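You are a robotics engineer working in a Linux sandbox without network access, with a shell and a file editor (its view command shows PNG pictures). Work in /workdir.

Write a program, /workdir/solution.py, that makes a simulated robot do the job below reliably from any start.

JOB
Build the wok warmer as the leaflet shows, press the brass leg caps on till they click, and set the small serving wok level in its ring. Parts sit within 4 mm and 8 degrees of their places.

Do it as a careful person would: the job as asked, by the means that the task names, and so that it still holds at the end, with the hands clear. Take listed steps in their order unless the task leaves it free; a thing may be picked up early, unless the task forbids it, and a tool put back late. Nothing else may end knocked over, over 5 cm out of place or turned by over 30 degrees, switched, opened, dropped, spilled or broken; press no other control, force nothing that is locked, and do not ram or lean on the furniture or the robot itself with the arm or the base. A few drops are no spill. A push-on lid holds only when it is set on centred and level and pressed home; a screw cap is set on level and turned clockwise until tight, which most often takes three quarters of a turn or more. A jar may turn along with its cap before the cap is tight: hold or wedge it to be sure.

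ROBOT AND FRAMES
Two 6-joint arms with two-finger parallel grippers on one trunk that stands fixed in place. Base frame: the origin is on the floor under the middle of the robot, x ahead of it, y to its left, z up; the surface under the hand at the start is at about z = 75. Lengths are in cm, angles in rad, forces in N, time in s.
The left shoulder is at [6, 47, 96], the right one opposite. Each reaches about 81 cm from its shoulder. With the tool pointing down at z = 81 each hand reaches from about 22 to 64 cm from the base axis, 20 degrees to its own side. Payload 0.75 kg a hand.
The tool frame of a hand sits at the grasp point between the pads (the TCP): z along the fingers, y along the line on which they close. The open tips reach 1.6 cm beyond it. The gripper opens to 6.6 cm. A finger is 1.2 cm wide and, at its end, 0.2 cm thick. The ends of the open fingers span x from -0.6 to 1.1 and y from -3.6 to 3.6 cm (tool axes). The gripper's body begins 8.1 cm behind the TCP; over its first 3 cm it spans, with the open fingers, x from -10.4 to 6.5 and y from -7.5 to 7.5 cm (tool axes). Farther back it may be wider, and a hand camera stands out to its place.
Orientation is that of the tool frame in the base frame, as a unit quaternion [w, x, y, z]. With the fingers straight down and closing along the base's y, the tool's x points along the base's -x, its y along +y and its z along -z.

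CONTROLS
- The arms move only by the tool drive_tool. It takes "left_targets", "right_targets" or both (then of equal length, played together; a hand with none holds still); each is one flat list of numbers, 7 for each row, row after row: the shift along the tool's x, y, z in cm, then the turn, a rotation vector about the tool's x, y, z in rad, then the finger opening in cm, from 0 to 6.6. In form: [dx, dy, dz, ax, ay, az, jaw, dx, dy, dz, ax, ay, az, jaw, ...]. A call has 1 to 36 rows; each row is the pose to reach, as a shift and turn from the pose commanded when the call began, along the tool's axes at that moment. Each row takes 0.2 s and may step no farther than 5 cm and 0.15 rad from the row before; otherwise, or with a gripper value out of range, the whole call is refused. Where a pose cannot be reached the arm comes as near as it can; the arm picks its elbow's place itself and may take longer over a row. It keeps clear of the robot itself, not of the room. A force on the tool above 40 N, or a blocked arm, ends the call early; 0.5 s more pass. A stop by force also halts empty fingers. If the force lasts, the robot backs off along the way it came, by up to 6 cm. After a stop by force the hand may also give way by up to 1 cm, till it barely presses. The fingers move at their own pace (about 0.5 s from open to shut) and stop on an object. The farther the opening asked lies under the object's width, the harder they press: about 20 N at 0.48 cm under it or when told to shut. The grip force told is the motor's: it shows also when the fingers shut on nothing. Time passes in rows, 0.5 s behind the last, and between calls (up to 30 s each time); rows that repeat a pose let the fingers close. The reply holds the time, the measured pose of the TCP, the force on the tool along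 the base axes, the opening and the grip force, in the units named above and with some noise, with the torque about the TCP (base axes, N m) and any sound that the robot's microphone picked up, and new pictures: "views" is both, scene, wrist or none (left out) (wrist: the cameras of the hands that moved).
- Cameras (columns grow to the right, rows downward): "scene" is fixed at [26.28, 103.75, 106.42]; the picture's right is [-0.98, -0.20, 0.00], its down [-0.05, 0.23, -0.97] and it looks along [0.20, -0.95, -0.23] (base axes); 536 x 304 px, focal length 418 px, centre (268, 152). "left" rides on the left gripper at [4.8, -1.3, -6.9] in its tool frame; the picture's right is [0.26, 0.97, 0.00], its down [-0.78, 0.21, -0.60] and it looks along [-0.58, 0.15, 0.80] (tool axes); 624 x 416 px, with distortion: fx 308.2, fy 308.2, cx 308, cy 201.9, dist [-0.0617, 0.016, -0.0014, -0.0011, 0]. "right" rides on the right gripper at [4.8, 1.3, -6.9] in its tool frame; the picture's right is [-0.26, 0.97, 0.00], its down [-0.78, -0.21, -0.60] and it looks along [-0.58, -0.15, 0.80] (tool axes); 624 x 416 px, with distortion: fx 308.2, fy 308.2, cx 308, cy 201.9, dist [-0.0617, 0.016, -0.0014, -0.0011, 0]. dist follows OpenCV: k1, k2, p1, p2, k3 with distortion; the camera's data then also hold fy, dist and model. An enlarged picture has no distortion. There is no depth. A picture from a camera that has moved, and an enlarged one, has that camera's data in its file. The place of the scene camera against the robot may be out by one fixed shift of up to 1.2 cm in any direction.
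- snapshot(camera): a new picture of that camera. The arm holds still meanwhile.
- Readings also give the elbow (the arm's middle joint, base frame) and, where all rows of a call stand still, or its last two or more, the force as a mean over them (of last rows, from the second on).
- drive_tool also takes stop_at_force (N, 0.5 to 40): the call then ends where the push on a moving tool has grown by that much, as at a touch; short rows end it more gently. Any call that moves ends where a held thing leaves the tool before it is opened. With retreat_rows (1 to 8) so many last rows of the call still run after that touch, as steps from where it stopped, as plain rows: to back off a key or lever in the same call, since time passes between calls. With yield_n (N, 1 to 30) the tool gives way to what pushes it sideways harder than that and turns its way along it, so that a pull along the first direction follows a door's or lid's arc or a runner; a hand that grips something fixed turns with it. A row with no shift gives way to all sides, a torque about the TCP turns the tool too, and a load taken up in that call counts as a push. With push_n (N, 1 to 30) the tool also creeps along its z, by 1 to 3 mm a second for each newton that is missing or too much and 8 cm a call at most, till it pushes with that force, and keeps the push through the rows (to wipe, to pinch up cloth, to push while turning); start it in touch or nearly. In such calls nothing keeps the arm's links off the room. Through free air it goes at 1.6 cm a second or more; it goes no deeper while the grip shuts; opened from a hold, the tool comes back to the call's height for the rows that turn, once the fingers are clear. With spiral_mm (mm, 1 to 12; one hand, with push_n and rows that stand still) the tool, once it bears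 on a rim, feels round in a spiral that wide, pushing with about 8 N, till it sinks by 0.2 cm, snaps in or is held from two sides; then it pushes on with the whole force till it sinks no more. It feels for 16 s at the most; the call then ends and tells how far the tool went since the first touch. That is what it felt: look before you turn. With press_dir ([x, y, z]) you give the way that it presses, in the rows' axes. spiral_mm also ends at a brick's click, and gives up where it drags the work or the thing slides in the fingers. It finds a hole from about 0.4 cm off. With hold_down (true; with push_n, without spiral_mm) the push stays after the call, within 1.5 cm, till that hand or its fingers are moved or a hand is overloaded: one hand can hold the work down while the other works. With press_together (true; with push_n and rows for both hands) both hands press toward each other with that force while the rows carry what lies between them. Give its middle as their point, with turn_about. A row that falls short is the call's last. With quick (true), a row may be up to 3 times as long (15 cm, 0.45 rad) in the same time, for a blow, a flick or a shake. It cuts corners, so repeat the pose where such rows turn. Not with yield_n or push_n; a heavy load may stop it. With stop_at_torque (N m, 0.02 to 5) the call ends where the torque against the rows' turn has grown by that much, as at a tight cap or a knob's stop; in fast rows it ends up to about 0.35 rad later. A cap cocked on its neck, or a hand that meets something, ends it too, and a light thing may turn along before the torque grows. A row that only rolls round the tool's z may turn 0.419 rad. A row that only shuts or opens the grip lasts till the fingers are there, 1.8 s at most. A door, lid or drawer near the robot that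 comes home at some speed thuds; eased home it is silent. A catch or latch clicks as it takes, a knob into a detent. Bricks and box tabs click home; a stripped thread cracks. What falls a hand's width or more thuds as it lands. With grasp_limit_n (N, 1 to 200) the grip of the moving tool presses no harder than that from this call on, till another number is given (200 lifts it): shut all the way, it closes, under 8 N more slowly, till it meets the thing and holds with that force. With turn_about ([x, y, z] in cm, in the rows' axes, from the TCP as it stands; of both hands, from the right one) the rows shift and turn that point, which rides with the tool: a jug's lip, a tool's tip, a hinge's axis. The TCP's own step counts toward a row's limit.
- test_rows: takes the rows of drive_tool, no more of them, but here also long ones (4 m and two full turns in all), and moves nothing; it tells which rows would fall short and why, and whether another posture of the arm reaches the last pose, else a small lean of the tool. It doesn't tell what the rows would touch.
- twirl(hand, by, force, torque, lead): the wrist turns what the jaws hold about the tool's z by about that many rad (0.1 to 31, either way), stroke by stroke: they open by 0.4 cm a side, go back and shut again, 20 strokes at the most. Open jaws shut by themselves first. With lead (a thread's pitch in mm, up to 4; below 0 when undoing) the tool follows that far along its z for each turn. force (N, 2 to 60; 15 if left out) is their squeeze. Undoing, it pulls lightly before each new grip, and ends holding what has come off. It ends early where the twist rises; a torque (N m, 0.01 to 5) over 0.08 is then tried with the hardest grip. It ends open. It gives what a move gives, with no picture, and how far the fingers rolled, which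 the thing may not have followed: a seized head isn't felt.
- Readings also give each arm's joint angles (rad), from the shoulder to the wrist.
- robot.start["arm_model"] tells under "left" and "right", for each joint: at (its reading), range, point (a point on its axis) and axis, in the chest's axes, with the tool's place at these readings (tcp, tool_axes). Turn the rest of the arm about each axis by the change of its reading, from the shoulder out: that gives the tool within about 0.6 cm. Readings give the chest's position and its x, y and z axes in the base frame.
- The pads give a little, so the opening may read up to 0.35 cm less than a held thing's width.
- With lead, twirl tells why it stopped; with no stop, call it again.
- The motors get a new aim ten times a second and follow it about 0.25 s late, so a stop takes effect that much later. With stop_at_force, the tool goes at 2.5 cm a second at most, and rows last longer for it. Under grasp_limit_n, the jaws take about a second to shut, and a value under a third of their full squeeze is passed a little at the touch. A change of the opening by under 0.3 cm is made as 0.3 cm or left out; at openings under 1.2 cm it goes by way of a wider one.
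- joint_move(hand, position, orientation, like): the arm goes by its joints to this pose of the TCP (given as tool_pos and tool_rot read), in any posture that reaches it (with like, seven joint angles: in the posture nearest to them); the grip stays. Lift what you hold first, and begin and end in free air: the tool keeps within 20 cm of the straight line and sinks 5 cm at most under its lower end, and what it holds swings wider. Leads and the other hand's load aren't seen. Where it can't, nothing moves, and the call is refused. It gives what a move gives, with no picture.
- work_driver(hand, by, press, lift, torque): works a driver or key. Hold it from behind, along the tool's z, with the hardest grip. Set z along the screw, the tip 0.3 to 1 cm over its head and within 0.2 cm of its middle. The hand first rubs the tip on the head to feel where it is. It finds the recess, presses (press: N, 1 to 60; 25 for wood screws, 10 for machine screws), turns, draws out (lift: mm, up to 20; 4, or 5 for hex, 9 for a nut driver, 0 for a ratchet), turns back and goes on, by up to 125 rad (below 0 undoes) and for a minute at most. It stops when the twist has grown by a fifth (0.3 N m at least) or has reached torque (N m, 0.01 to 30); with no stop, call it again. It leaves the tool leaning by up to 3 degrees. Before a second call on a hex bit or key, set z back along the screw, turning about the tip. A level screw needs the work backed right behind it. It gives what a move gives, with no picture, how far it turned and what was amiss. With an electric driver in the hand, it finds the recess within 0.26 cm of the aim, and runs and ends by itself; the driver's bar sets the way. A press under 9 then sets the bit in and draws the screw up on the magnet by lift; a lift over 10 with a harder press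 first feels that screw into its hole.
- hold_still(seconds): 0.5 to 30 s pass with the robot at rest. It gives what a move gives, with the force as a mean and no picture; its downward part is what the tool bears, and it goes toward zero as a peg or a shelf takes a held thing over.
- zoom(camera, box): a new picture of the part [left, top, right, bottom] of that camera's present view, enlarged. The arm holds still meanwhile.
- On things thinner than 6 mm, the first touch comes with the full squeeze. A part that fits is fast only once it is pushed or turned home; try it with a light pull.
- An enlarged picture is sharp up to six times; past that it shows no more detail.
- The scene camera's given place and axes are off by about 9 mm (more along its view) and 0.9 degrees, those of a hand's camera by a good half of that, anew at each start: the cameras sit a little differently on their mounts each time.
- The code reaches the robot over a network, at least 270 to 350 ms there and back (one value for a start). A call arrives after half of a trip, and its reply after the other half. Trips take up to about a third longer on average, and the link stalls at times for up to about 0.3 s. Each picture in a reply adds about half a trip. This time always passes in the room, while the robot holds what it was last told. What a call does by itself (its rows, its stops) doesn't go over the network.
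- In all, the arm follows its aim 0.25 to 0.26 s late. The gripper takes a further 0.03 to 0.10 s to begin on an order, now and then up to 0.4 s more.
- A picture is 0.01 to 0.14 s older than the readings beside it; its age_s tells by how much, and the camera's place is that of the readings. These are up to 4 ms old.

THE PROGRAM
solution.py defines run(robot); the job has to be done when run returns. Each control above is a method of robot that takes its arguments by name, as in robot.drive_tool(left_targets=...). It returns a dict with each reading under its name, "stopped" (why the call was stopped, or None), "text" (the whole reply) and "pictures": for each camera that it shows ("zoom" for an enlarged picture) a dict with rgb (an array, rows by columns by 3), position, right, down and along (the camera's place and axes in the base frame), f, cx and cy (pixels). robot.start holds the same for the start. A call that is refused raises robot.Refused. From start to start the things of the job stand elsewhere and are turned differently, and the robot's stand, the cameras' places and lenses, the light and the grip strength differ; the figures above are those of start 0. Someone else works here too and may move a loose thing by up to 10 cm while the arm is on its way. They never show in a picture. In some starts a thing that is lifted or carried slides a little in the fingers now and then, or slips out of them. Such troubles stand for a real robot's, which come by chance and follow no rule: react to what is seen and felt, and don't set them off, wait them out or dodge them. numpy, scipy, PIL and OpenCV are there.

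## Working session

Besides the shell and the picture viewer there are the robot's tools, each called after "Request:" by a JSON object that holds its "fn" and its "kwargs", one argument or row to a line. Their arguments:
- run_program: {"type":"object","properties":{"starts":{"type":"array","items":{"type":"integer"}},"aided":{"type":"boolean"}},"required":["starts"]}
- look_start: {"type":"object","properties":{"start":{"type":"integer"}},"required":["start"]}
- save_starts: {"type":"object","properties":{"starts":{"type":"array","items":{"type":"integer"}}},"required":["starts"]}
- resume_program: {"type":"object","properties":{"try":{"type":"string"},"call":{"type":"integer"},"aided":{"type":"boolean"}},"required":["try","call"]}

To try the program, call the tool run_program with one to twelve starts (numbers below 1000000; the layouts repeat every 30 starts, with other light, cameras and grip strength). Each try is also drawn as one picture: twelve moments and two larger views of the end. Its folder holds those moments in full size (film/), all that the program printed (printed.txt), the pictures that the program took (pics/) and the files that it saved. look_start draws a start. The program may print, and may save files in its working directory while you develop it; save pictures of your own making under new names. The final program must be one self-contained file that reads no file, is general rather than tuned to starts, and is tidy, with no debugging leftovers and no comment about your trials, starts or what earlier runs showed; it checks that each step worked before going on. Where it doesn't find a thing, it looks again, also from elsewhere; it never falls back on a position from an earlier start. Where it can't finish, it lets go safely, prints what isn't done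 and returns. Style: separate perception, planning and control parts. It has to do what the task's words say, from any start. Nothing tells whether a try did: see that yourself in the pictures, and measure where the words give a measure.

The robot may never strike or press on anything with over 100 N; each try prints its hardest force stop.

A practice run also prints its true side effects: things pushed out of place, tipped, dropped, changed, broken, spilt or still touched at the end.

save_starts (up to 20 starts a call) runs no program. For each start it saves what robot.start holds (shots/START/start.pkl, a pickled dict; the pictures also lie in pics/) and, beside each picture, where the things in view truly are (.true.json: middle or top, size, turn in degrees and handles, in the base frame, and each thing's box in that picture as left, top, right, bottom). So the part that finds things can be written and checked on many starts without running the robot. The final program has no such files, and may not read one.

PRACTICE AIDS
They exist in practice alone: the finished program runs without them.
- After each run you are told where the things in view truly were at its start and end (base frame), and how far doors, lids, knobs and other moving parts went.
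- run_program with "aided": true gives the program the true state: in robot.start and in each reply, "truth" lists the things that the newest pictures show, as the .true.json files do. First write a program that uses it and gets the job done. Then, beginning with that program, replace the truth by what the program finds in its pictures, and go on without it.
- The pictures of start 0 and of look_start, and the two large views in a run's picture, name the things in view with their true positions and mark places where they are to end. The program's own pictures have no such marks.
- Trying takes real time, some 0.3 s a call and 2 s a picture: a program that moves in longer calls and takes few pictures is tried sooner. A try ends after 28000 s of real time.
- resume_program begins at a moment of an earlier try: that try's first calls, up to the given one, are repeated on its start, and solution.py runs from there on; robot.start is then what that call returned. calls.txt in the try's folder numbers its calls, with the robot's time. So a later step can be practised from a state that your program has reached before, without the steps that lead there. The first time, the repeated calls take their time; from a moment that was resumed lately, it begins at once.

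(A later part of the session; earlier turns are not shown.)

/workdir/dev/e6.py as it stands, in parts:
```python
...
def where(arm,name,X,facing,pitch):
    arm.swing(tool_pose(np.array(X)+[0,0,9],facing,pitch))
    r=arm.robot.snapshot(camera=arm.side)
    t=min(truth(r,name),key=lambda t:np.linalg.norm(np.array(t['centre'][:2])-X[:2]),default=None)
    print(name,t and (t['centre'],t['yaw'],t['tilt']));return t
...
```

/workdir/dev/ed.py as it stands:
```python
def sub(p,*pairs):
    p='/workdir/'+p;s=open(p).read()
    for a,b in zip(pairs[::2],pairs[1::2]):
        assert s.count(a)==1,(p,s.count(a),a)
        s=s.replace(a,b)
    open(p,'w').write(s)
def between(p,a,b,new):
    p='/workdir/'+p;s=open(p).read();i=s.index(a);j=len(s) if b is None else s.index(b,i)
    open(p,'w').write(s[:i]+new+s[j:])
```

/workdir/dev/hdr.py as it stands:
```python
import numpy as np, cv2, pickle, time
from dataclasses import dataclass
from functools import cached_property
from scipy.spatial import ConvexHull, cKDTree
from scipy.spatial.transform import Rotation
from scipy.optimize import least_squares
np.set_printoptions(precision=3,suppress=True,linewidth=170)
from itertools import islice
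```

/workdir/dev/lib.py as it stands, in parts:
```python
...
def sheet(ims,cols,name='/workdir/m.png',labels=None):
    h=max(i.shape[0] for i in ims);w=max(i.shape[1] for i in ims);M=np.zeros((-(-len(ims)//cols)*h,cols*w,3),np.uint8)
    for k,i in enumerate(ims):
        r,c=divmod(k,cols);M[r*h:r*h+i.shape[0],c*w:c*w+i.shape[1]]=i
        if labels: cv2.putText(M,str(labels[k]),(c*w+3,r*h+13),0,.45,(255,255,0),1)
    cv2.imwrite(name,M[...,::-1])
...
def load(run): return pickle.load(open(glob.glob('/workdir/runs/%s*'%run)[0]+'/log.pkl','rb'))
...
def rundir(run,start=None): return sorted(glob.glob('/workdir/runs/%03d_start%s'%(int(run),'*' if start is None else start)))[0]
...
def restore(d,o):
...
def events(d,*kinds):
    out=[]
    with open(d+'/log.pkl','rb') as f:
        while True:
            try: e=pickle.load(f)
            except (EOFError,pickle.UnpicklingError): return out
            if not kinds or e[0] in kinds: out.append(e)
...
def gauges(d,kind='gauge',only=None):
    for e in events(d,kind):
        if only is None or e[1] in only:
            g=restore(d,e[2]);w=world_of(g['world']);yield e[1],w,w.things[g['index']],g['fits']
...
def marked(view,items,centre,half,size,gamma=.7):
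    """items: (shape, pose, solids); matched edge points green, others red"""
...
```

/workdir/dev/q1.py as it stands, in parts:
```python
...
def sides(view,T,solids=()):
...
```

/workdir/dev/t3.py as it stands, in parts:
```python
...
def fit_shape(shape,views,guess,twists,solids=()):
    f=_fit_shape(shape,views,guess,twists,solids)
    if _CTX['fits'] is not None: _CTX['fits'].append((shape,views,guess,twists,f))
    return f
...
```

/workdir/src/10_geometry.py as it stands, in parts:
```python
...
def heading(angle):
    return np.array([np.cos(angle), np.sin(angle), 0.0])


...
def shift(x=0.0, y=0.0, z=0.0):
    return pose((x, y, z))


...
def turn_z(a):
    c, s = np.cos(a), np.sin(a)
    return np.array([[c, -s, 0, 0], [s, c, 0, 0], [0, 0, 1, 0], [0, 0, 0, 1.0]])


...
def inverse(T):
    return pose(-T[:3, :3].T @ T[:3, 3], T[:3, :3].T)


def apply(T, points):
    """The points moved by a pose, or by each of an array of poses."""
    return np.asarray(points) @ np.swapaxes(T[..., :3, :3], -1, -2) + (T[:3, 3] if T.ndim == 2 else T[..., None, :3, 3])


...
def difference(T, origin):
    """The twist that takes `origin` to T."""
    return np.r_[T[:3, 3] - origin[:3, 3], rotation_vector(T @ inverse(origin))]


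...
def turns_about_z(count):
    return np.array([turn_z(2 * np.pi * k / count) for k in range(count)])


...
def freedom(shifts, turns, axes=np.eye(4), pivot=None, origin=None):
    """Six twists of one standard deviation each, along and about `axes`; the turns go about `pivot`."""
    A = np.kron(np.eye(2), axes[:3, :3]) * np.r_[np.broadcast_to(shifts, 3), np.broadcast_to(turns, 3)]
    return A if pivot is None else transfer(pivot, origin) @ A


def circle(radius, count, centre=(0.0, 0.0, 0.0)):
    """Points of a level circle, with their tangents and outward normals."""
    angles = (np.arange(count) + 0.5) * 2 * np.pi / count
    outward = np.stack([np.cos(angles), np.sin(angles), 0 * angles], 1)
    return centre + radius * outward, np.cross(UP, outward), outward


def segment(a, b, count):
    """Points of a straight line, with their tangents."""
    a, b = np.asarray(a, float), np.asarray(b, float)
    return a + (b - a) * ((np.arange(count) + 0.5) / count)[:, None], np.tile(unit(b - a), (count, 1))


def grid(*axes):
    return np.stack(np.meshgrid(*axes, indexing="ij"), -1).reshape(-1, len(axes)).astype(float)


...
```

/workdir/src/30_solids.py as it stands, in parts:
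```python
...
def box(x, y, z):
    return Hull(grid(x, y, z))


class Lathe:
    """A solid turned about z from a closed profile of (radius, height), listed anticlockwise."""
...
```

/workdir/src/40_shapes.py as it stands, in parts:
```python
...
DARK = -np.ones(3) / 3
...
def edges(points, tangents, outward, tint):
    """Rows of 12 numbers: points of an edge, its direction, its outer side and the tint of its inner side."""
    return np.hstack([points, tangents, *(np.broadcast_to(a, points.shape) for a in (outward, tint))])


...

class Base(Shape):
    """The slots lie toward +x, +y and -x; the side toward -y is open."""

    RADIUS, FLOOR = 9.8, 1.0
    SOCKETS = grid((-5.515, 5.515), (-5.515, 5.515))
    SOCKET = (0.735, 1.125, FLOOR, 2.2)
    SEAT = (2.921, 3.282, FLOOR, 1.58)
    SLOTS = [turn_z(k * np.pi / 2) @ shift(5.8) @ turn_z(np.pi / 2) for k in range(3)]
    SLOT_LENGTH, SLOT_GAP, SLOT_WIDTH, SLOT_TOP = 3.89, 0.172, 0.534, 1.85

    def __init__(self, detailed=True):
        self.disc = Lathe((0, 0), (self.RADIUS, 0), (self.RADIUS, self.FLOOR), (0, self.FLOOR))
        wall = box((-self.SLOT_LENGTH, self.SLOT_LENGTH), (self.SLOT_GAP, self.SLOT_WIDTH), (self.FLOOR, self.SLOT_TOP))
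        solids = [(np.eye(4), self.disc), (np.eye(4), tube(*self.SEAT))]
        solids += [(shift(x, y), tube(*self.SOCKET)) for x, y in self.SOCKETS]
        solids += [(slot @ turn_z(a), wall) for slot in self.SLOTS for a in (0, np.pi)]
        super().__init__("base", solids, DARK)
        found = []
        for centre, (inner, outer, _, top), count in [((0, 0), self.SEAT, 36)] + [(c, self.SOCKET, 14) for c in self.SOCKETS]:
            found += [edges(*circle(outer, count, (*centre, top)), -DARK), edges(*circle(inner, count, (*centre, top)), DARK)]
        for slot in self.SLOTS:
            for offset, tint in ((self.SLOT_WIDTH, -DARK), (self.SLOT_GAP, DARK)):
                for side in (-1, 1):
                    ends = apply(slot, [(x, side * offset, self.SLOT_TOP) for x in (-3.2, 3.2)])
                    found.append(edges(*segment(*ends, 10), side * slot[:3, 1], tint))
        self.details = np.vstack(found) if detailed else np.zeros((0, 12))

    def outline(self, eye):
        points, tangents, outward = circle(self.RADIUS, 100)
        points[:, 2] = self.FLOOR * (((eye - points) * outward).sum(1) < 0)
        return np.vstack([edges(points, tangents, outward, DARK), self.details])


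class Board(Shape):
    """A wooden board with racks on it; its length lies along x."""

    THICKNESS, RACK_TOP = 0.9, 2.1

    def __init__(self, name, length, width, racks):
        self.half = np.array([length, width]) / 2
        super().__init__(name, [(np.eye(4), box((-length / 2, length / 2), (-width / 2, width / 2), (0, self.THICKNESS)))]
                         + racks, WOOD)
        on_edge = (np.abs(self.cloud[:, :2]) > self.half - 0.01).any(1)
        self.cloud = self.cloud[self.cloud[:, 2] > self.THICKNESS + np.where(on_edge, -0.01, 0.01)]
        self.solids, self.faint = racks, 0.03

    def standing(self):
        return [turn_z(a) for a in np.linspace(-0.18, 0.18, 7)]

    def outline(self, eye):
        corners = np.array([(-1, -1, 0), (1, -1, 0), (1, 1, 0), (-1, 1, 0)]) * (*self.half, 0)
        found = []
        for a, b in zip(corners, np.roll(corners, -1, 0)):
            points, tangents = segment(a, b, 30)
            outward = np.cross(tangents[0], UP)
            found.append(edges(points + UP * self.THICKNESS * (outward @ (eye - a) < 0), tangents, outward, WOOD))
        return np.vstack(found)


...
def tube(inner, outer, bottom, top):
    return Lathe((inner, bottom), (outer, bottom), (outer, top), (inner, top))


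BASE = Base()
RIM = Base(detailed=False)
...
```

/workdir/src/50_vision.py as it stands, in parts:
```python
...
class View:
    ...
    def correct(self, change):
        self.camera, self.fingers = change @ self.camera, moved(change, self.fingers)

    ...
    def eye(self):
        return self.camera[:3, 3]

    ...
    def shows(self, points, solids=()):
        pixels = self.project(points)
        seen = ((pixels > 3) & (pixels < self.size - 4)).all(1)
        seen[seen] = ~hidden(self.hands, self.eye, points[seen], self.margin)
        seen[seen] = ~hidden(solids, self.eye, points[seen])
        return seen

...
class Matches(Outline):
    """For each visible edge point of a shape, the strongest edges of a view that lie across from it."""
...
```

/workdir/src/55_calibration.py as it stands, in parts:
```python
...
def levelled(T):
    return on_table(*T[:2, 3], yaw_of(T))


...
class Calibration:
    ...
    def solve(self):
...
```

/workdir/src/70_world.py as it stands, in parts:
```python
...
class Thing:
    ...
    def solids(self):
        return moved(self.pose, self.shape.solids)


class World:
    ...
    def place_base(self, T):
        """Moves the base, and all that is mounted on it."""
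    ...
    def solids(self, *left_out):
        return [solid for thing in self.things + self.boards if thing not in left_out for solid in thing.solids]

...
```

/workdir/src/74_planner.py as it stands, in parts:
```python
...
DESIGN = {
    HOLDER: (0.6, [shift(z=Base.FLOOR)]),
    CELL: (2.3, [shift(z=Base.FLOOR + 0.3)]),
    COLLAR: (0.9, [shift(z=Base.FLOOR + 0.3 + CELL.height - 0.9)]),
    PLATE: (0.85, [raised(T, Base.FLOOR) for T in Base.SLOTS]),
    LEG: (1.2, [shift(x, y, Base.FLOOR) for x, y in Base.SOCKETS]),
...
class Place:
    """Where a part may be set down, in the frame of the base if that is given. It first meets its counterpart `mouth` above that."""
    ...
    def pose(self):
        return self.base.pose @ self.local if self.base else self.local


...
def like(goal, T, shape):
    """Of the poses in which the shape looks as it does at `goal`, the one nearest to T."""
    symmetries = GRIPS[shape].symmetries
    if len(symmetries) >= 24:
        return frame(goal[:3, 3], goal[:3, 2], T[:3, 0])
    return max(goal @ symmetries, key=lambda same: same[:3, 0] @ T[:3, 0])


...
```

```bash
cd /workdir/dev && python - <<'EOF'
from ed import *
sub('src/40_shapes.py','''        for slot in self.SLOTS:
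            for offset, tint in''','''        for slot in turns_about_z(4) @ self.SLOTS[0]:
            for offset, tint in''',
'"""The slots lie toward +x, +y and -x; the side toward -y is open."""','"""The slots lie toward +x, +y and -x; the side toward -y is open. The outline is the same on all four sides."""')
EOF
cat > q2.py <<'EOF'
from lib import *
def dd(a,b): d=difference(a,b); return np.r_[d[:3],np.degrees(d[3:])]
np.set_printoptions(precision=2,suppress=True,linewidth=200)
for s in map(int,sys.argv[1].split(',')):
    d=rundir(17,s);prev=None
    for n,w,th,F in gauges(d):
        far=F[0]['views'][0]
        if len(F)==3 and F[2]['views'][0].meta['index']==far.meta['index']: far.correct(F[0]['pose']@inverse(F[1]['pose']))
        sol=w.solids(w.base)
        f=fit_shape(BASE,[far],F[0]['guess'],freedom(.3,(.01,.01,.02)),sol)
        r=fit_shape(RIM,[far],f.pose,freedom(.01,.001),sol)
        line='%d %d %-8s far %.2f (rim %.2f n%d)'%(s,n,th.shape.name.split()[-1],f.support,r.support,f.count)
        if len(F)==3:
            near=F[1]['views'][0]
            g=fit_shape(BASE,[near],levelled(f.pose),freedom(.3,.01),sol)
            far.correct(g.pose@inverse(f.pose))
            w.place_base(g.pose)
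            h=fit_shape(th.shape,[far,near],F[2]['guess'],F[2]['twists'],w.solids(th))
            pl=min([Place(T,0,w.base) for T in DESIGN[th.shape][1]],key=lambda p:np.linalg.norm(p.pose[:3,3]-h.pose[:3,3]))
            line+=' near %.2f n%d part %.2f (was %.2f) tie %s off %s'%(g.support,g.count,h.support,F[2]['support'],dd(g.pose,f.pose)[:3],dd(h.pose,like(pl.pose,h.pose,th.shape)))
        print(line)
EOF
python q2.py 21,28
```

```text
21 126 holder   far 0.44 (rim 0.73 n373) near 0.56 n138 part 0.65 (was 0.65) tie [-0.12  0.17 -0.1 ] off [-0.11 -0.17  3.5  -0.69  0.53 -0.  ]
21 130 holder   far 0.46 (rim 0.72 n338) near 0.52 n153 part 0.71 (was 0.71) tie [-0.1   0.13 -0.07] off [-0.05  0.04  1.82  0.14  0.12  0.  ]
21 138 holder   far 0.43 (rim 0.73 n315) near 0.46 n192 part 0.66 (was 0.66) tie [-0.08  0.17 -0.06] off [ 0.07 -0.03  0.1  -0.12 -0.21  0.  ]
21 143 holder   far 0.44 (rim 0.72 n351) near 0.45 n252 part 0.58 (was 0.58) tie [-0.09  0.14 -0.09] off [ 0.06 -0.05  0.12 -0.32 -0.27  0.  ]
21 158 cell     far 0.54 (rim 0.72 n352) near 0.60 n130 part 0.61 (was 0.59) tie [ 0.09 -0.04  0.13] off [-0.01  0.22  4.73  3.93 -2.53  0.08]
21 162 cell     far 0.53 (rim 0.75 n343) near 0.59 n168 part 0.59 (was 0.58) tie [ 0.08 -0.03  0.11] off [ 0.04 -0.15  3.   -1.28  1.69  0.01]
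21 170 cell     far 0.53 (rim 0.73 n354) near 0.52 n197 part 0.52 (was 0.51) tie [ 0.08 -0.06  0.17] off [-0.07 -0.21  0.21 -0.85  1.4   0.  ]
21 175 cell     far 0.52 (rim 0.69 n392) near 0.54 n257 part 0.59 (was 0.58) tie [ 0.06 -0.07  0.15] off [-0.11 -0.16  0.14 -1.81  2.28  0.01]
21 194 collar   far 0.41 (rim 0.73 n319) near 0.61 n220 part 0.56 (was 0.60) tie [-0.03 -0.09  0.08] off [-0.39 -0.16  2.79 -0.64 -1.37 -0.01]
21 198 collar   far 0.41 (rim 0.74 n318) near 0.58 n213 part 0.59 (was 0.61) tie [-0.04 -0.11  0.09] off [-0.04  0.31  1.89  0.24 -1.05  0.  ]
21 204 collar   far 0.41 (rim 0.71 n294) near 0.51 n194 part 0.60 (was 0.61) tie [-0.02 -0.07  0.07] off [-0.01 -0.02  0.13  0.31 -0.11  0.  ]
21 209 collar   far 0.42 (rim 0.74 n307) near 0.61 n238 part 0.67 (was 0.68) tie [ 0.01 -0.1   0.11] off [-0.04 -0.21  0.08  0.63 -0.79  0.01]
21 226 plate    far 0.42 (rim 0.86 n287) near 0.47 n139 part 0.45 (was 0.48) tie [0.01 0.06 0.05] off [-0.19 -0.23  2.7  -0.78 -0.18  0.79]
21 230 plate    far 0.45 (rim 0.78 n258) near 0.45 n110 part 0.43 (was 0.44) tie [0.06 0.07 0.11] off [-0.31 -0.25  1.66  0.35  0.53 -0.14]
21 237 plate    far 0.44 (rim 0.60 n235) near 0.37 n89 part 0.41 (was 0.46) tie [-0.04 -0.16  0.08] off [-0.19  0.    0.01  1.98  1.74 -0.57]
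21 241 plate    far 0.47 (rim 0.80 n276) near 0.40 n125 part 0.46 (was 0.48) tie [0.01 0.06 0.07] off [ 0.08  0.23  2.53  2.61  0.58 -1.44]
21 245 plate    far 0.41 (rim 0.77 n267) near 0.43 n116 part 0.46 (was 0.43) tie [0.01 0.09 0.09] off [-0.14 -0.41  1.76 -0.44  0.29 -0.32]
21 251 plate    far 0.40 (rim 0.78 n227) near 0.37 n87 part 0.42 (was 0.48) tie [0.05 0.07 0.12] off [-0.27  0.   -0.02  2.06  2.11  0.1 ]
21 255 plate    far 0.39 (rim 0.81 n260) near 0.46 n105 part 0.45 (was 0.43) tie [0.02 0.07 0.1 ] off [-0.28 -0.17  1.8   1.87  1.   -0.71]
21 259 plate    far 0.41 (rim 0.84 n256) near 0.41 n103 part 0.45 (was 0.45) tie [0.02 0.08 0.06] off [-0.26 -0.46  1.36 -0.06  0.32 -0.43]
21 266 plate    far 0.44 (rim 0.56 n237) near 0.36 n87 part 0.48 (was 0.40) tie [-0.05 -0.16  0.08] off [-0.2  -0.04  0.06  1.65  1.67 -0.04]
21 271 plate    far 0.43 (rim 0.83 n223) near 0.42 n163 part 0.44 (was 0.43) tie [0.01 0.11 0.07] off [-0.2  -0.05 -0.08  0.59  0.78 -0.18]
21 287 plate    far 0.48 (rim 0.57 n254) near 0.53 n119 part 0.50 (was 0.52) tie [ 0.03 -0.11 -0.  ] off [-0.17 -0.29  3.08 -2.43 -1.02 -1.73]
21 291 plate    far 0.50 (rim 0.61 n238) near 0.39 n114 part 0.51 (was 0.25) tie [-0.02 -0.07  0.03] off [-0.6   0.07  2.36  1.19  0.01  0.23]
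21 298 plate    far 0.47 (rim 0.54 n239)
28 126 holder   far 0.46 (rim 0.84 n371) near 0.58 n174 part 0.66 (was 0.66) tie [-0.01  0.21  0.09] off [-0.11  0.06  3.08 -1.    0.35  0.01]
28 130 holder   far 0.48 (rim 0.84 n347) near 0.54 n188 part 0.66 (was 0.66) tie [-0.    0.2   0.12] off [-0.    0.13  1.83  0.32 -0.04  0.  ]
28 138 holder   far 0.46 (rim 0.79 n336) near 0.46 n191 part 0.73 (was 0.73) tie [-0.05  0.22  0.15] off [-0.   -0.    0.13  0.07 -0.21 -0.  ]
28 143 holder   far 0.44 (rim 0.74 n375) near 0.58 n248 part 0.67 (was 0.67) tie [-0.04  0.19  0.15] off [-0.01  0.    0.15  0.42 -0.21  0.  ]
28 159 cell     far 0.48 (rim 0.81 n375) near 0.60 n170 part 0.60 (was 0.62) tie [0.   0.2  0.11] off [-0.37  0.01  4.88 -0.24 -0.26 -0.  ]
28 163 cell     far 0.45 (rim 0.82 n348) near 0.58 n186 part 0.64 (was 0.64) tie [-0.01  0.2   0.14] off [-0.25  0.23  3.21 -0.21  0.06 -0.  ]
28 170 cell     far 0.45 (rim 0.80 n334) near 0.51 n206 part 0.56 (was 0.57) tie [-0.02  0.23  0.18] off [ 0.01 -0.02  0.07 -0.43  0.22  0.  ]
28 175 cell     far 0.45 (rim 0.81 n358) near 0.60 n260 part 0.63 (was 0.62) tie [-0.02  0.21  0.14] off [-0.24 -0.18 -0.04  0.08 -0.52 -0.  ]
28 189 collar   far 0.47 (rim 0.66 n373) near 0.58 n171 part 0.63 (was 0.68) tie [-0.15  0.23  0.07] off [ 0.03 -0.26  3.29 -0.05 -0.31 -0.  ]
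28 193 collar   far 0.47 (rim 0.73 n342) near 0.60 n186 part 0.67 (was 0.68) tie [-0.15  0.21  0.1 ] off [-0.09  0.11  1.83 -0.1   0.53 -0.  ]
28 199 collar   far 0.47 (rim 0.62 n345) near 0.52 n215 part 0.64 (was 0.67) tie [-0.18  0.22  0.03] off [-0.04  0.05  0.06  0.07 -0.08 -0.  ]
28 204 collar   far 0.46 (rim 0.69 n357) near 0.63 n259 part 0.58 (was 0.61) tie [-0.17  0.25  0.07] off [0.1  0.21 0.09 0.33 0.2  0.  ]
28 218 plate    far 0.50 (rim 0.85 n277) near 0.49 n141 part 0.43 (was 0.44) tie [0.01 0.22 0.12] off [-0.34 -0.15  2.25 -0.69  0.18 -0.61]
28 222 plate    far 0.50 (rim 0.86 n261) near 0.47 n121 part 0.41 (was 0.46) tie [-0.03  0.41  0.33] off [-0.4  -0.05  1.24 -1.07  1.74 -0.66]
28 230 plate    far 0.50 (rim 0.85 n237) near 0.54 n92 part 0.49 (was 0.51) tie [0.01 0.21 0.12] off [ 0.2   0.37  0.89  0.69  1.19 -1.62]
28 234 plate    far 0.50 (rim 0.87 n294) near 0.52 n166 part 0.44 (was 0.42) tie [0.02 0.21 0.12] off [ 0.43  0.61  3.7   1.27  0.09 -1.52]
28 238 plate    far 0.50 (rim 0.87 n274) near 0.46 n121 part 0.39 (was 0.40) tie [0.02 0.23 0.11] off [-0.14 -0.13  1.55 -0.22  0.78 -0.69]
28 244 plate    far 0.50 (rim 0.84 n236) near 0.44 n84 part 0.40 (was 0.33) tie [-0.01  0.18  0.11] off [-0.14  0.11 -0.04 -0.35  1.23  0.43]
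28 249 plate    far 0.46 (rim 0.57 n275) near 0.54 n166 part 0.34 (was 0.39) tie [-0.13 -0.05  0.04] off [ 0.01  0.01  0.06  0.1   0.46 -0.  ]
28 263 plate    far 0.43 (rim 0.57 n254) near 0.42 n145 part 0.53 (was 0.55) tie [-0.04  0.11  0.08] off [ 0.24 -0.11  3.24 -1.13 -0.33 -0.65]
28 267 plate    far 0.46 (rim 0.59 n225) near 0.44 n112 part 0.47 (was 0.49) tie [-0.07  0.11  0.04] off [ 0.05  0.2   1.94 -0.92  0.76 -0.19]
28 271 plate    far 0.45 (rim 0.61 n233) near 0.44 n82 part 0.42 (was 0.32) tie [-0.06  0.12  0.06] off [ 0.28  0.01 -0.02 -1.84  1.1  -0.04]
28 276 plate    far 0.45 (rim 0.61 n232) near 0.51 n145 part 0.12 (was 0.12) tie [-0.05  0.15  0.06] off [ 0.61  0.05  0.08 -2.69  2.   -0.57]
```

```bash
cd /workdir/dev && cat > q3.py <<'EOF'
from lib import *
ims=[];L=[]
for s,only in ((21,[126,237,259,287]),(28,[199,267])):
    for n,w,th,F in gauges(rundir(17,s),only=only):
        far=F[0]['views'][0]
        if len(F)==3 and F[2]['views'][0].meta['index']==far.meta['index']: far.correct(F[0]['pose']@inverse(F[1]['pose']))
        sol=w.solids(w.base)
        f=fit_shape(BASE,[far],F[0]['guess'],freedom(.3,(.01,.01,.02)),sol)
        ims.append(marked(far,[(BASE,f.pose,sol)],f.pose[:3,3],12,660,gamma=.55));L.append('%d %d %.2f'%(s,n,f.support))
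sheet(ims,3,labels=L)
EOF
python q3.py
```

```text
(no output)
```

View /workdir/m.png

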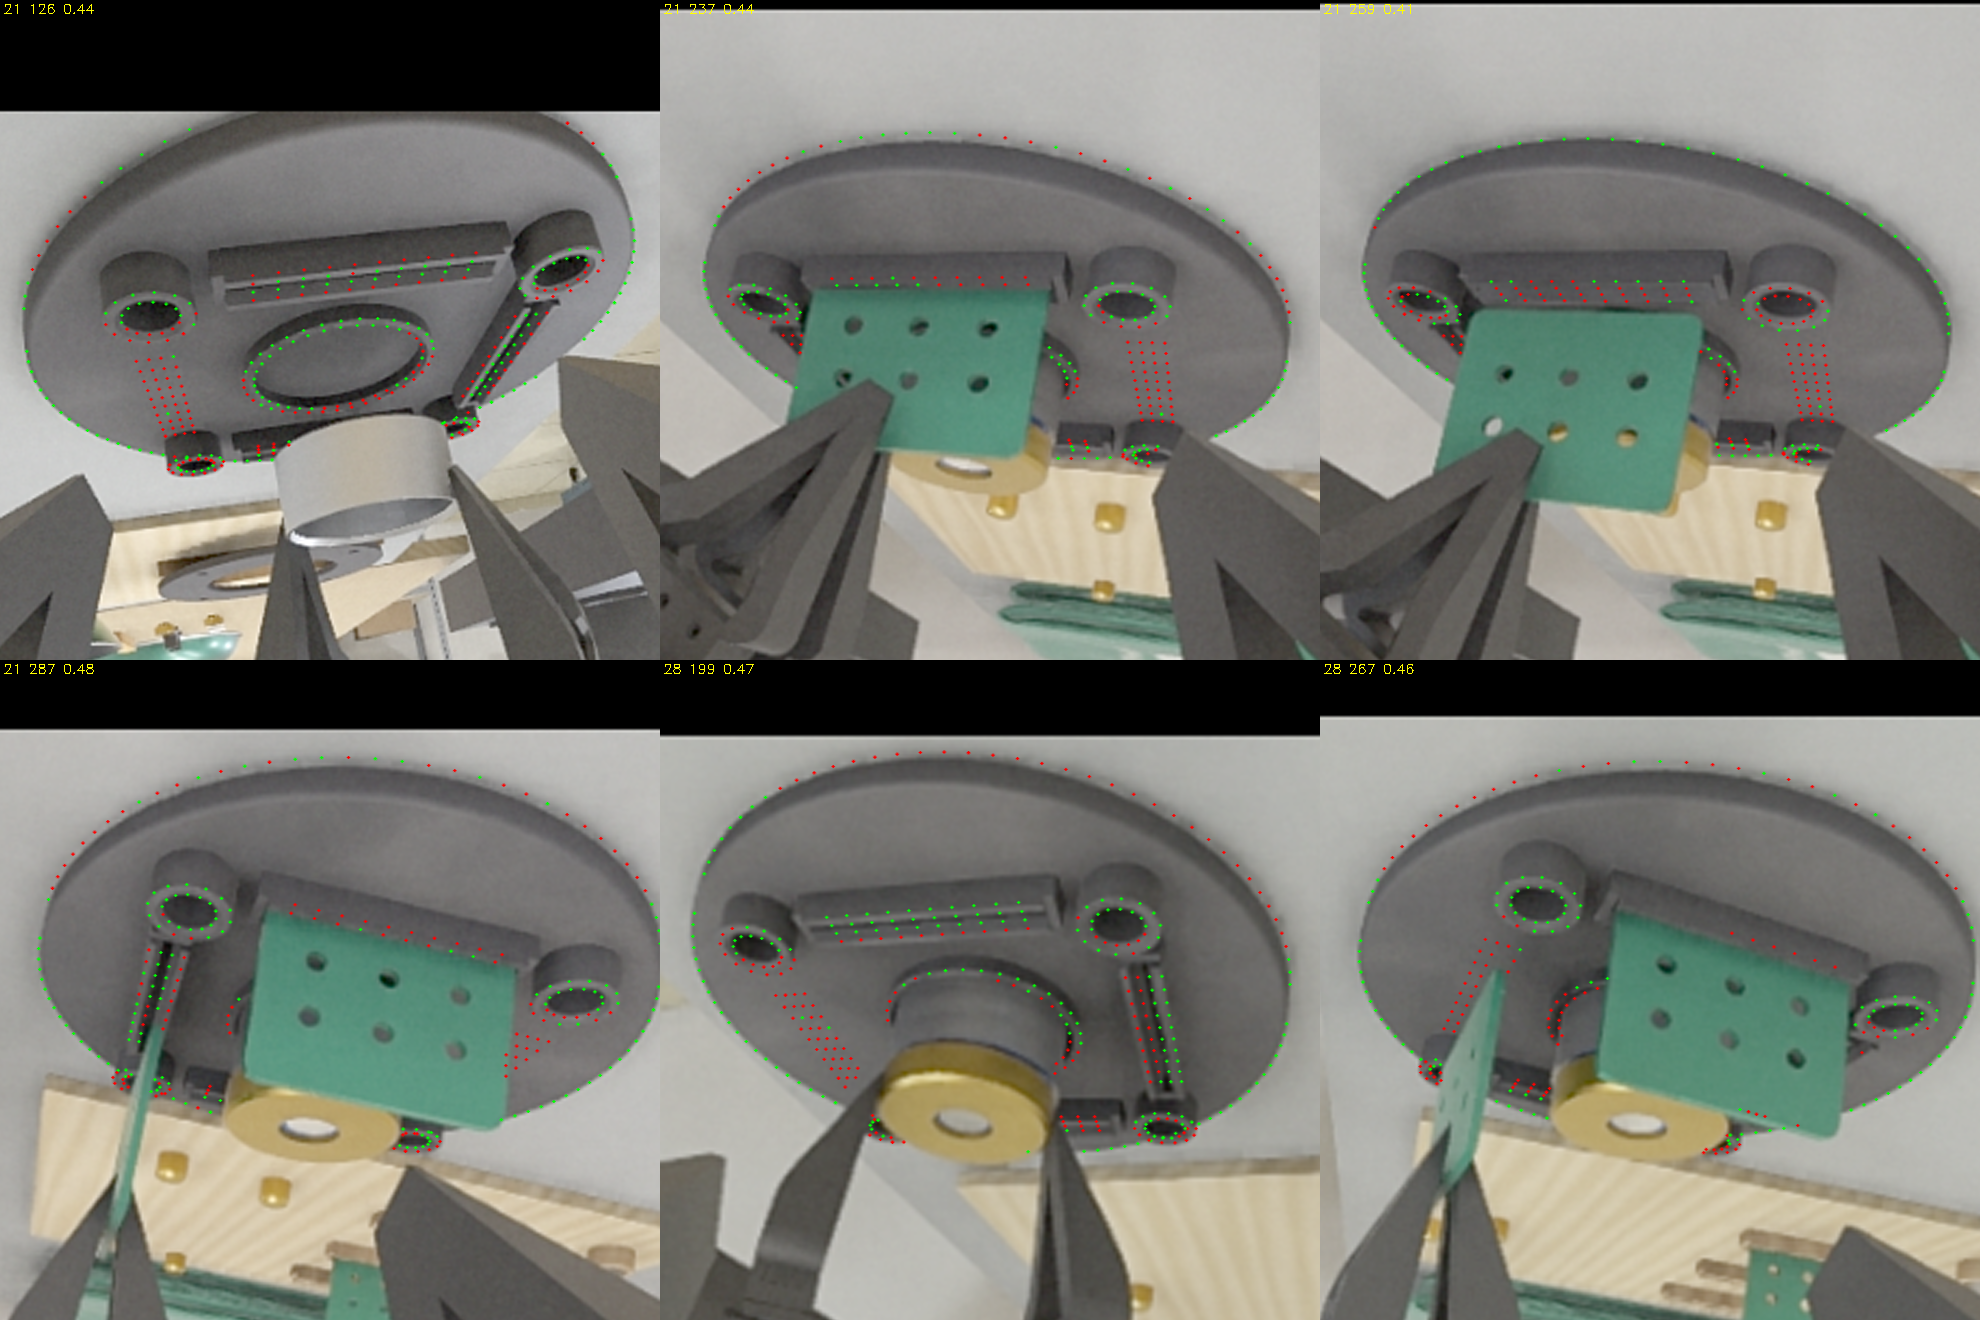

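```bash
cd /workdir/dev && cat > q4.py <<'EOF'
from lib import *
np.set_printoptions(precision=3,suppress=True,linewidth=200)
V=[]
for s in (1,11,21,28):
    d=rundir(17,s)
    for n,w,th,F in list(gauges(d))[::2]:
        if len(F)<3: continue
        sol=w.solids(w.base)
        for k in(0,1): V.append([F[k]['views'][0],w.base.pose,sol])
    last=None
    for kind,n,e in events(d,'look','add'):
        if kind=='look': last=e['result']
        elif n<110: V.append([restore(d,last),restore(d,e['args'][2]).pose,[]])
names=['near rim','far rim','sock out','sock in','seat out','seat in','slot out','slot in']
P0=np.array([[9.8,0.1],[9.8,1],[1.125,2.2],[.735,2.2],[3.282,1.58],[2.921,1.58],[.534,1.85],[.172,1.85]]);extra=np.array([5.8])
class B:
    def __init__(s,P,x): s.P,s.x=P,x
    def rows(s,eye):
        P=s.P;R=[]
        def add(g,e,sl=None): R.append(np.c_[e,np.full(len(e),g),np.zeros((len(e),3)) if sl is None else np.tile(sl,(len(e),1))])
        for g in(0,1):
            p,t,o=circle(P[g,0],100,(0,0,P[g,1]));m=(((eye-p)*o).sum(1)<0)==g;add(g,edges(p,t,o,DARK)[m])
        for c in Base.SOCKETS: add(2,edges(*circle(P[2,0],14,(*c,P[2,1])),-DARK));add(3,edges(*circle(P[3,0],14,(*c,P[3,1])),DARK))
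        add(4,edges(*circle(P[4,0],36,(0,0,P[4,1])),-DARK));add(5,edges(*circle(P[5,0],36,(0,0,P[5,1])),DARK))
        for k in range(4):
            slot=turn_z(k*np.pi/2)@shift(s.x[0])@turn_z(np.pi/2)
            for g,tint in((6,-DARK),(7,DARK)):
                for side in(-1,1): add(g,edges(*segment(*apply(slot,[(x,side*P[g,0],P[g,1]) for x in(-3.2,3.2)]),10),side*slot[:3,1],tint),heading(k*np.pi/2))
        return np.vstack(R)
    def outline(s,eye): return s.rows(eye)[:,:12]
P,x=P0.copy(),extra.copy()
for it in range(5):
    b=B(P,x);H=np.eye(17)*4.;H[5,5]=1e8;g=np.zeros(17);S=np.zeros((8,2))
    for item in V:
        v,T,sol=item
        T=item[1]=fit_shape(b,[v],T,freedom(.15,.01),sol).pose
        R=b.rows(apply(inverse(T),v.eye));R=R[v.shows(apply(T,R[:,:3]),sol)]
        m=Matches(b,T,freedom(.04,.001),1,v,sol)
        if len(R)<30: continue
        G=R[:,12].astype(int);Js=np.zeros((len(R),17));i=np.arange(len(R))
        Js[i,2*G]=(m.gradient*(R[:,6:9]@T[:3,:3].T)).sum(1);Js[i,2*G+1]=m.gradient@T[:3,2];Js[:,16]=(m.gradient*(R[:,13:16]@T[:3,:3].T)).sum(1)
        wd=m.tolerance*(2 if it<2 else 1.2);c=m.strengths*np.exp(-.5*(m.offsets/wd[:,None])**2);w=c/(c.sum(1,keepdims=True)+.3)/wd[:,None]**2
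        J=np.c_[m.by_twist,Js];N=J.T@(w.sum(1)[:,None]*J);r=J.T@(w*m.offsets).sum(1);A=np.linalg.inv(N[:6,:6]+np.diag([10]*3+[3e3]*3))
        H+=N[6:,6:]-N[6:,:6]@A@N[:6,6:];g+=r[6:]-N[6:,:6]@A@r[:6]
        np.add.at(S[:,0],G,(m.strengths*np.exp(-.5*(m.offsets/m.tolerance[:,None])**2)).max(1));np.add.at(S[:,1],G,1)
    st=np.linalg.solve(H,g)*1.5;P+=st[:16].reshape(8,2);x+=st[16:]
    print(it,len(V),(S[:,0]/S[:,1]).round(2),'all %.3f'%(S[:,0].sum()/S[:,1].sum()))
for n,p in zip(names,P): print(n,p)
print(x)
EOF
time python q4.py
```

```text
0 175 [0.8  0.87 0.57 0.61 0.62 0.51 0.27 0.4 ] all 0.550
1 175 [0.94 0.89 0.6  0.73 0.65 0.57 0.46 0.38] all 0.621
2 175 [0.94 0.89 0.6  0.73 0.65 0.55 0.51 0.38] all 0.630
3 175 [0.95 0.89 0.6  0.73 0.66 0.56 0.51 0.39] all 0.634
4 175 [0.95 0.89 0.6  0.73 0.65 0.57 0.51 0.4 ] all 0.635
near rim [9.804 0.232]
far rim [9.804 0.932]
sock out [1.134 2.2  ]
sock in [0.704 2.134]
seat out [3.288 1.591]
seat in [2.975 1.513]
slot out [0.618 2.057]
slot in [0.175 1.865]
[5.817]
real	0m57.963s
user	0m57.642s
sys	0m0.572s
```

```bash
cd /workdir/dev && sed -i 's/^P0=.*/P0=np.array([[9.8,0.23],[9.8,.93],[1.134,2.2],[.83,2.2],[3.288,1.59],[3.05,1.59],[.618,2.057],[.33,2.05]]);extra=np.array([5.817])/' q4.py && python q4.py
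```

```text
0 175 [0.93 0.89 0.6  0.32 0.65 0.47 0.52 0.57] all 0.604
1 175 [0.95 0.89 0.6  0.57 0.66 0.53 0.52 0.56] all 0.641
2 175 [0.95 0.9  0.61 0.73 0.66 0.53 0.52 0.56] all 0.665
3 175 [0.95 0.9  0.61 0.73 0.66 0.55 0.52 0.57] all 0.668
4 175 [0.95 0.9  0.61 0.73 0.66 0.56 0.52 0.57] all 0.669
near rim [9.813 0.245]
far rim [9.803 0.93 ]
sock out [1.134 2.2  ]
sock in [0.703 2.134]
seat out [3.286 1.589]
seat in [2.98  1.514]
slot out [0.619 2.053]
slot in [0.327 2.07 ]
[5.818]
```

```bash
cd /workdir/dev && python - <<'EOF'
from ed import *
between('src/40_shapes.py','class Base(Shape):','class Board(Shape):','''class Base(Shape):
    """The slots lie toward +x, +y and -x; the side toward -y is open. The outline is the same on all four sides."""

    RADIUS, FLOOR, BEVELS = 9.8, 1.0, (0.24, 0.93)
    SOCKETS = grid((-5.515, 5.515), (-5.515, 5.515))
    SOCKET = (0.705, 1.13, FLOOR, 2.2)
    SEAT = (2.98, 3.286, FLOOR, 1.59)
    SIDES = turns_about_z(4) @ shift(5.8) @ turn_z(np.pi / 2)
    SLOTS, OPEN = SIDES[:3], 3
    SLOT_LENGTH, SLOT_MOUTH, SLOT_WIDTH, SLOT_TOP = 3.89, 0.33, 0.62, 2.06

    def __init__(self, detailed=True):
        disc = Lathe((0, 0), (self.RADIUS, 0), (self.RADIUS, self.FLOOR), (0, self.FLOOR))
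        wall = box((-self.SLOT_LENGTH, self.SLOT_LENGTH), (self.SLOT_MOUTH, self.SLOT_WIDTH), (self.FLOOR, self.SLOT_TOP))
        solids = [(np.eye(4), disc), (np.eye(4), tube(*self.SEAT))]
        solids += [(shift(x, y), tube(*self.SOCKET)) for x, y in self.SOCKETS]
        solids += [(slot @ turn_z(a), wall) for slot in self.SLOTS for a in (0, np.pi)]
        super().__init__("base", solids, DARK)
        found = []
        for centre, (inner, outer, _, top), count in [((0, 0), self.SEAT, 36)] + [(c, self.SOCKET, 14) for c in self.SOCKETS]:
            found += [edges(*circle(outer, count, (*centre, top)), -DARK), edges(*circle(inner, count, (*centre, top - 0.07)), DARK)]
        for slot in self.SIDES:
            for offset, tint in ((self.SLOT_WIDTH, -DARK), (self.SLOT_MOUTH, DARK)):
                for side in (-1, 1):
                    ends = apply(slot, [(x, side * offset, self.SLOT_TOP) for x in (-3.2, 3.2)])
                    found.append(edges(*segment(*ends, 8), side * slot[:3, 1], tint))
        self.details = np.vstack(found) if detailed else np.zeros((0, 12))

    def outline(self, eye):
        points, tangents, outward = circle(self.RADIUS, 100)
        points[:, 2] = np.where(((eye - points) * outward).sum(1) > 0, *self.BEVELS)
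        return np.vstack([edges(points, tangents, outward, DARK), self.details])


''')
EOF
python q2.py 21 | cut -c1-150 | sed -n '1~3p'; grep -v "^  " ../runs/017_start11/log.txt | sed 's/ cpu.*//; s/  */ /g' | cut -c1-150 | sed -n 17,36p
python - <<'EOF'
from lib import *
d=rundir(17,11)
W=events(d,'world')[0][2]
for n,T,m in W['things']: print(n,P(T))
print([P(b) for b in W['boards']],W['front'],W['back'])
for t in json.load(open(d+'/pics/000_scene.true.json')) if os.path.exists(d+'/pics/000_scene.true.json') else events(d,'start')[0][2]['reply']['truth']: print(t)
EOF
```

```text
21 126 holder   far 0.60 (rim 0.89 n348) near 0.55 n128 part 0.72 (was 0.65) tie [-0.13  0.24 -0.07] off [-0.13 -0.17  3.48 -0.53  0.67 -0.01]
21 143 holder   far 0.62 (rim 0.89 n331) near 0.61 n235 part 0.59 (was 0.58) tie [-0.14  0.2  -0.07] off [ 0.06 -0.03  0.08 -0.16  0.06 -0.  ]
21 170 cell     far 0.70 (rim 0.93 n330) near 0.54 n184 part 0.51 (was 0.51) tie [-0.02 -0.18  0.11] off [-0.06 -0.21  0.16 -0.09  1.43 -0.  ]
21 198 collar   far 0.64 (rim 0.79 n290) near 0.63 n189 part 0.55 (was 0.61) tie [-0.08 -0.14  0.1 ] off [-0.04  0.31  1.82  0.07 -1.47  0.  ]
21 226 plate    far 0.63 (rim 0.90 n263) near 0.58 n126 part 0.50 (was 0.48) tie [-0.07 -0.15  0.04] off [-0.1  -0.17  2.81 -0.72 -0.38  0.66]
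21 241 plate    far 0.63 (rim 0.90 n259) near 0.57 n129 part 0.49 (was 0.48) tie [-0.07 -0.13  0.04] off [ 0.11  0.22  2.6   2.77  0.4  -1.15]
21 255 plate    far 0.58 (rim 0.89 n246) near 0.65 n96 part 0.46 (was 0.43) tie [-0.06 -0.15  0.06] off [-0.2  -0.16  1.88  2.02  0.71 -0.53]
21 271 plate    far 0.58 (rim 0.90 n221) near 0.63 n154 part 0.43 (was 0.43) tie [-0.06 -0.12  0.03] off [-0.13 -0.07 -0.02  0.21  0.87 -0.2 ]
21 298 plate    far 0.69 (rim 0.90 n222)
[41 136s] add right surprise 0.8 sup 0.60 seen 0.65 base xyz [52.79 2.05 75. ] tilt 0.0 yaw 171.2
[44 144s] add left surprise 2.3 sup 0.75 seen 0.88 base xyz [51.92 2.54 75. ] tilt 0.0 yaw 171.9
[74 223s] survey 17
[74 223s] DRAW left [-0.53 0.85 0. ] 8.0
[84 258s] clasp width 2.21 off [-0.05 -0.04 -0.21 0.54 -0.1 -0.28]
[95 276s] add left surprise 72.3 sup 0.69 seen 0.95 base xyz [48.06 8.52 75. ] tilt 0.0 yaw 170.3
[95 276s] DRAW right [-0.85 -0.53 0. ] 2.0000000000000004
[104 294s] clasp width 2.24 off [ 0.12 0.02 0.13 0.41 -0.21 -0.47]
[111 306s] add right surprise 17.4 sup 0.65 seen 0.92 base xyz [46.38 7.61 75. ] tilt 0.0 yaw 171.2
[114 314s] add left surprise 1.0 sup 0.72 seen 0.92 base xyz [46.39 7.62 75. ] tilt 0.0 yaw 171.2
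[117 322s] add right surprise 0.7 sup 0.64 seen 0.91 base xyz [46.39 7.63 75. ] tilt 0.0 yaw 171.2
[119 328s] add right surprise 4.2 sup 0.53 seen 0.98 base xyz [46.41 7.71 75. ] tilt 0.0 yaw 171.3
[121 337s] add right surprise 2.0 sup 0.55 seen 0.75 base xyz [46.42 7.7 75. ] tilt 0.0 yaw 171.3
[123 344s] add right surprise 1.5 sup 0.57 seen 0.83 base xyz [46.43 7.67 75. ] tilt 0.0 yaw 171.3
[125 351s] add right surprise 2.6 sup 0.62 seen 0.67 base xyz [46.42 7.67 75. ] tilt 0.0 yaw 171.3
[125 351s] TAKE burner holder right xyz [ 42.08 -17.43 76.14] tilt 0.6 yaw -0.0 pitch 30/30 cost 3.3 to xyz [46.42 7.67 76. ] tilt 0.0 yaw 81.3
[128 359s] inspect 0.69 moved [ 0.06 0.07 -0.13 -0.23 0.29 0.01] xyz [ 42.14 -17.36 76.01] tilt 0.3 yaw 0.0
[135 369s] clasp width 5.60 off [-0.02 -0.19 -0.19 -0.32 0.08 -0.2 ]
[141 389s] gauge 0.43 0.53 0.61 moved [-0.01 -0.01 0.12 0.38 -0.09 0. ] off place [-0.11 0.2 3.16 -0.21 -0.26 0. ] tie [-0.08 -0.3 -0.06]
[145 394s] gauge 0.43 0.47 0.63 moved [-0.05 -0.05 -0.02 -0.33 0.2 -0. ] off place [-0.24 -0. 1.64 -0.54 0.18 -0. ] tie [-0.05 -0.11 0.08]
BASE xyz [51.92  2.54 75.  ] tilt 0.0 yaw 171.9
CELL xyz [ 42.1  -26.26  76.28] tilt 2.2 yaw 0.0
COLLAR xyz [ 34.09 -29.89  75.94] tilt 2.0 yaw 0.0
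HOLDER xyz [ 42.08 -17.43  76.14] tilt 0.6 yaw -0.0
PLATE xyz [ 52.72 -33.4   75.9 ] tilt 0.0 yaw 0.2
PLATE xyz [ 52.69 -26.4   75.9 ] tilt 0.0 yaw 0.2
PLATE xyz [ 52.67 -19.4   75.9 ] tilt 0.0 yaw 0.2
LEG xyz [ 61.73 -35.37  75.9 ] tilt 0.0 yaw 0.2
LEG xyz [ 61.7  -29.37  75.9 ] tilt 0.0 yaw 0.2
LEG xyz [ 61.68 -23.37  75.9 ] tilt 0.0 yaw 0.2
LEG xyz [ 61.66 -17.37  75.9 ] tilt 0.0 yaw 0.2
CAP xyz [ 27.93 -38.93  75.31] tilt 4.4 yaw 0.1
CAP xyz [ 54.67 -15.74  75.98] tilt 4.0 yaw -0.1
CAP xyz [ 33.06 -20.89  76.12] tilt 10.5 yaw -0.3
CAP xyz [45.71 -2.19 77.46] tilt 170.3 yaw -0.2
RING xyz [40.22 29.39 77.24] tilt 0.3 yaw -1.1
WOK xyz [60.38 29.05 75.68] tilt 0.5 yaw 86.6
['xyz [ 47.69 -26.42  75.  ] tilt 0.0 yaw 0.2', 'xyz [50.2  29.15 75.  ] tilt 0.0 yaw -1.1'] 26.194992605277506 69.1949926052775
{'name': 'iron warmer base', 'centre': [51.1, 2.4, 76.1], 'size': [19.6, 19.6, 2.2], 'yaw': 172.0, 'tilt': 0, 'foot_top_z': [75.0, 77.2]}
{'name': 'burner holder', 'centre': [41.3, -17.5, 77.2], 'size': [5.7, 5.7, 2.6], 'yaw': -90.0, 'tilt': 0, 'foot_top_z': [75.9, 78.5]}
{'name': 'blue fuel cell', 'centre': [41.3, -26.5, 77.6], 'size': [5.0, 5.0, 3.4], 'yaw': -90.0, 'tilt': 0, 'foot_top_z': [75.9, 79.3]}
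{'name': 'brass flame collar', 'centre': [33.1, -29.9, 76.5], 'size': [5.8, 5.8, 1.2], 'yaw': 47.0, 'tilt': 0, 'foot_top_z': [75.9, 77.1]}
{'name': 'green wind plate', 'centre': [51.8, -19.5, 78.7], 'size': [7.0, 0.3, 5.6], 'yaw': 0.0, 'tilt': 0, 'foot_top_z': [75.9, 81.5]}
{'name': 'green wind plate', 'centre': [51.8, -26.5, 78.7], 'size': [7.0, 0.3, 5.6], 'yaw': 0.0, 'tilt': 0, 'foot_top_z': [75.9, 81.5]}
{'name': 'green wind plate', 'centre': [51.8, -33.5, 78.7], 'size': [7.0, 0.3, 5.6], 'yaw': 0.0, 'tilt': 0, 'foot_top_z': [75.9, 81.5]}
{'name': 'warmer leg', 'centre': [60.8, -17.5, 80.6], 'size': [1.4, 1.4, 9.4], 'yaw': -90.0, 'tilt': 0, 'foot_top_z': [75.9, 85.3]}
{'name': 'warmer leg', 'centre': [60.8, -23.5, 80.6], 'size': [1.4, 1.4, 9.4], 'yaw': -90.0, 'tilt': 0, 'foot_top_z': [75.9, 85.3]}
{'name': 'warmer leg', 'centre': [60.8, -29.5, 80.6], 'size': [1.4, 1.4, 9.4], 'yaw': -90.0, 'tilt': 0, 'foot_top_z': [75.9, 85.3]}
{'name': 'warmer leg', 'centre': [60.8, -35.5, 80.6], 'size': [1.4, 1.4, 9.4], 'yaw': -90.0, 'tilt': 0, 'foot_top_z': [75.9, 85.3]}
{'name': 'black wok ring', 'centre': [39.6, 29.3, 77.4], 'size': [17.8, 17.8, 0.6], 'yaw': -91.0, 'tilt': 0, 'foot_top_z': [77.1, 77.7]}
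{'name': 'small serving wok', 'centre': [60.1, 28.8, 79.0], 'size': [22.6, 16.7, 6.3], 'yaw': -91.0, 'tilt': 0, 'foot_top_z': [75.9, 82.1]}
{'name': 'brass leg cap', 'centre': [32.1, -21.0, 76.6], 'size': [1.6, 1.6, 1.4], 'yaw': 129.0, 'tilt': 0, 'foot_top_z': [75.9, 77.2]}
{'name': 'brass leg cap', 'centre': [65.5, -23.7, 75.7], 'size': [1.6, 1.6, 1.4], 'yaw': -43.0, 'tilt': 0, 'foot_top_z': [75.0, 76.3]}
{'name': 'brass leg cap', 'centre': [26.9, -38.8, 75.7], 'size': [1.6, 1.6, 1.4], 'yaw': 65.0, 'tilt': 180, 'foot_top_z': [75.0, 76.3]}
```

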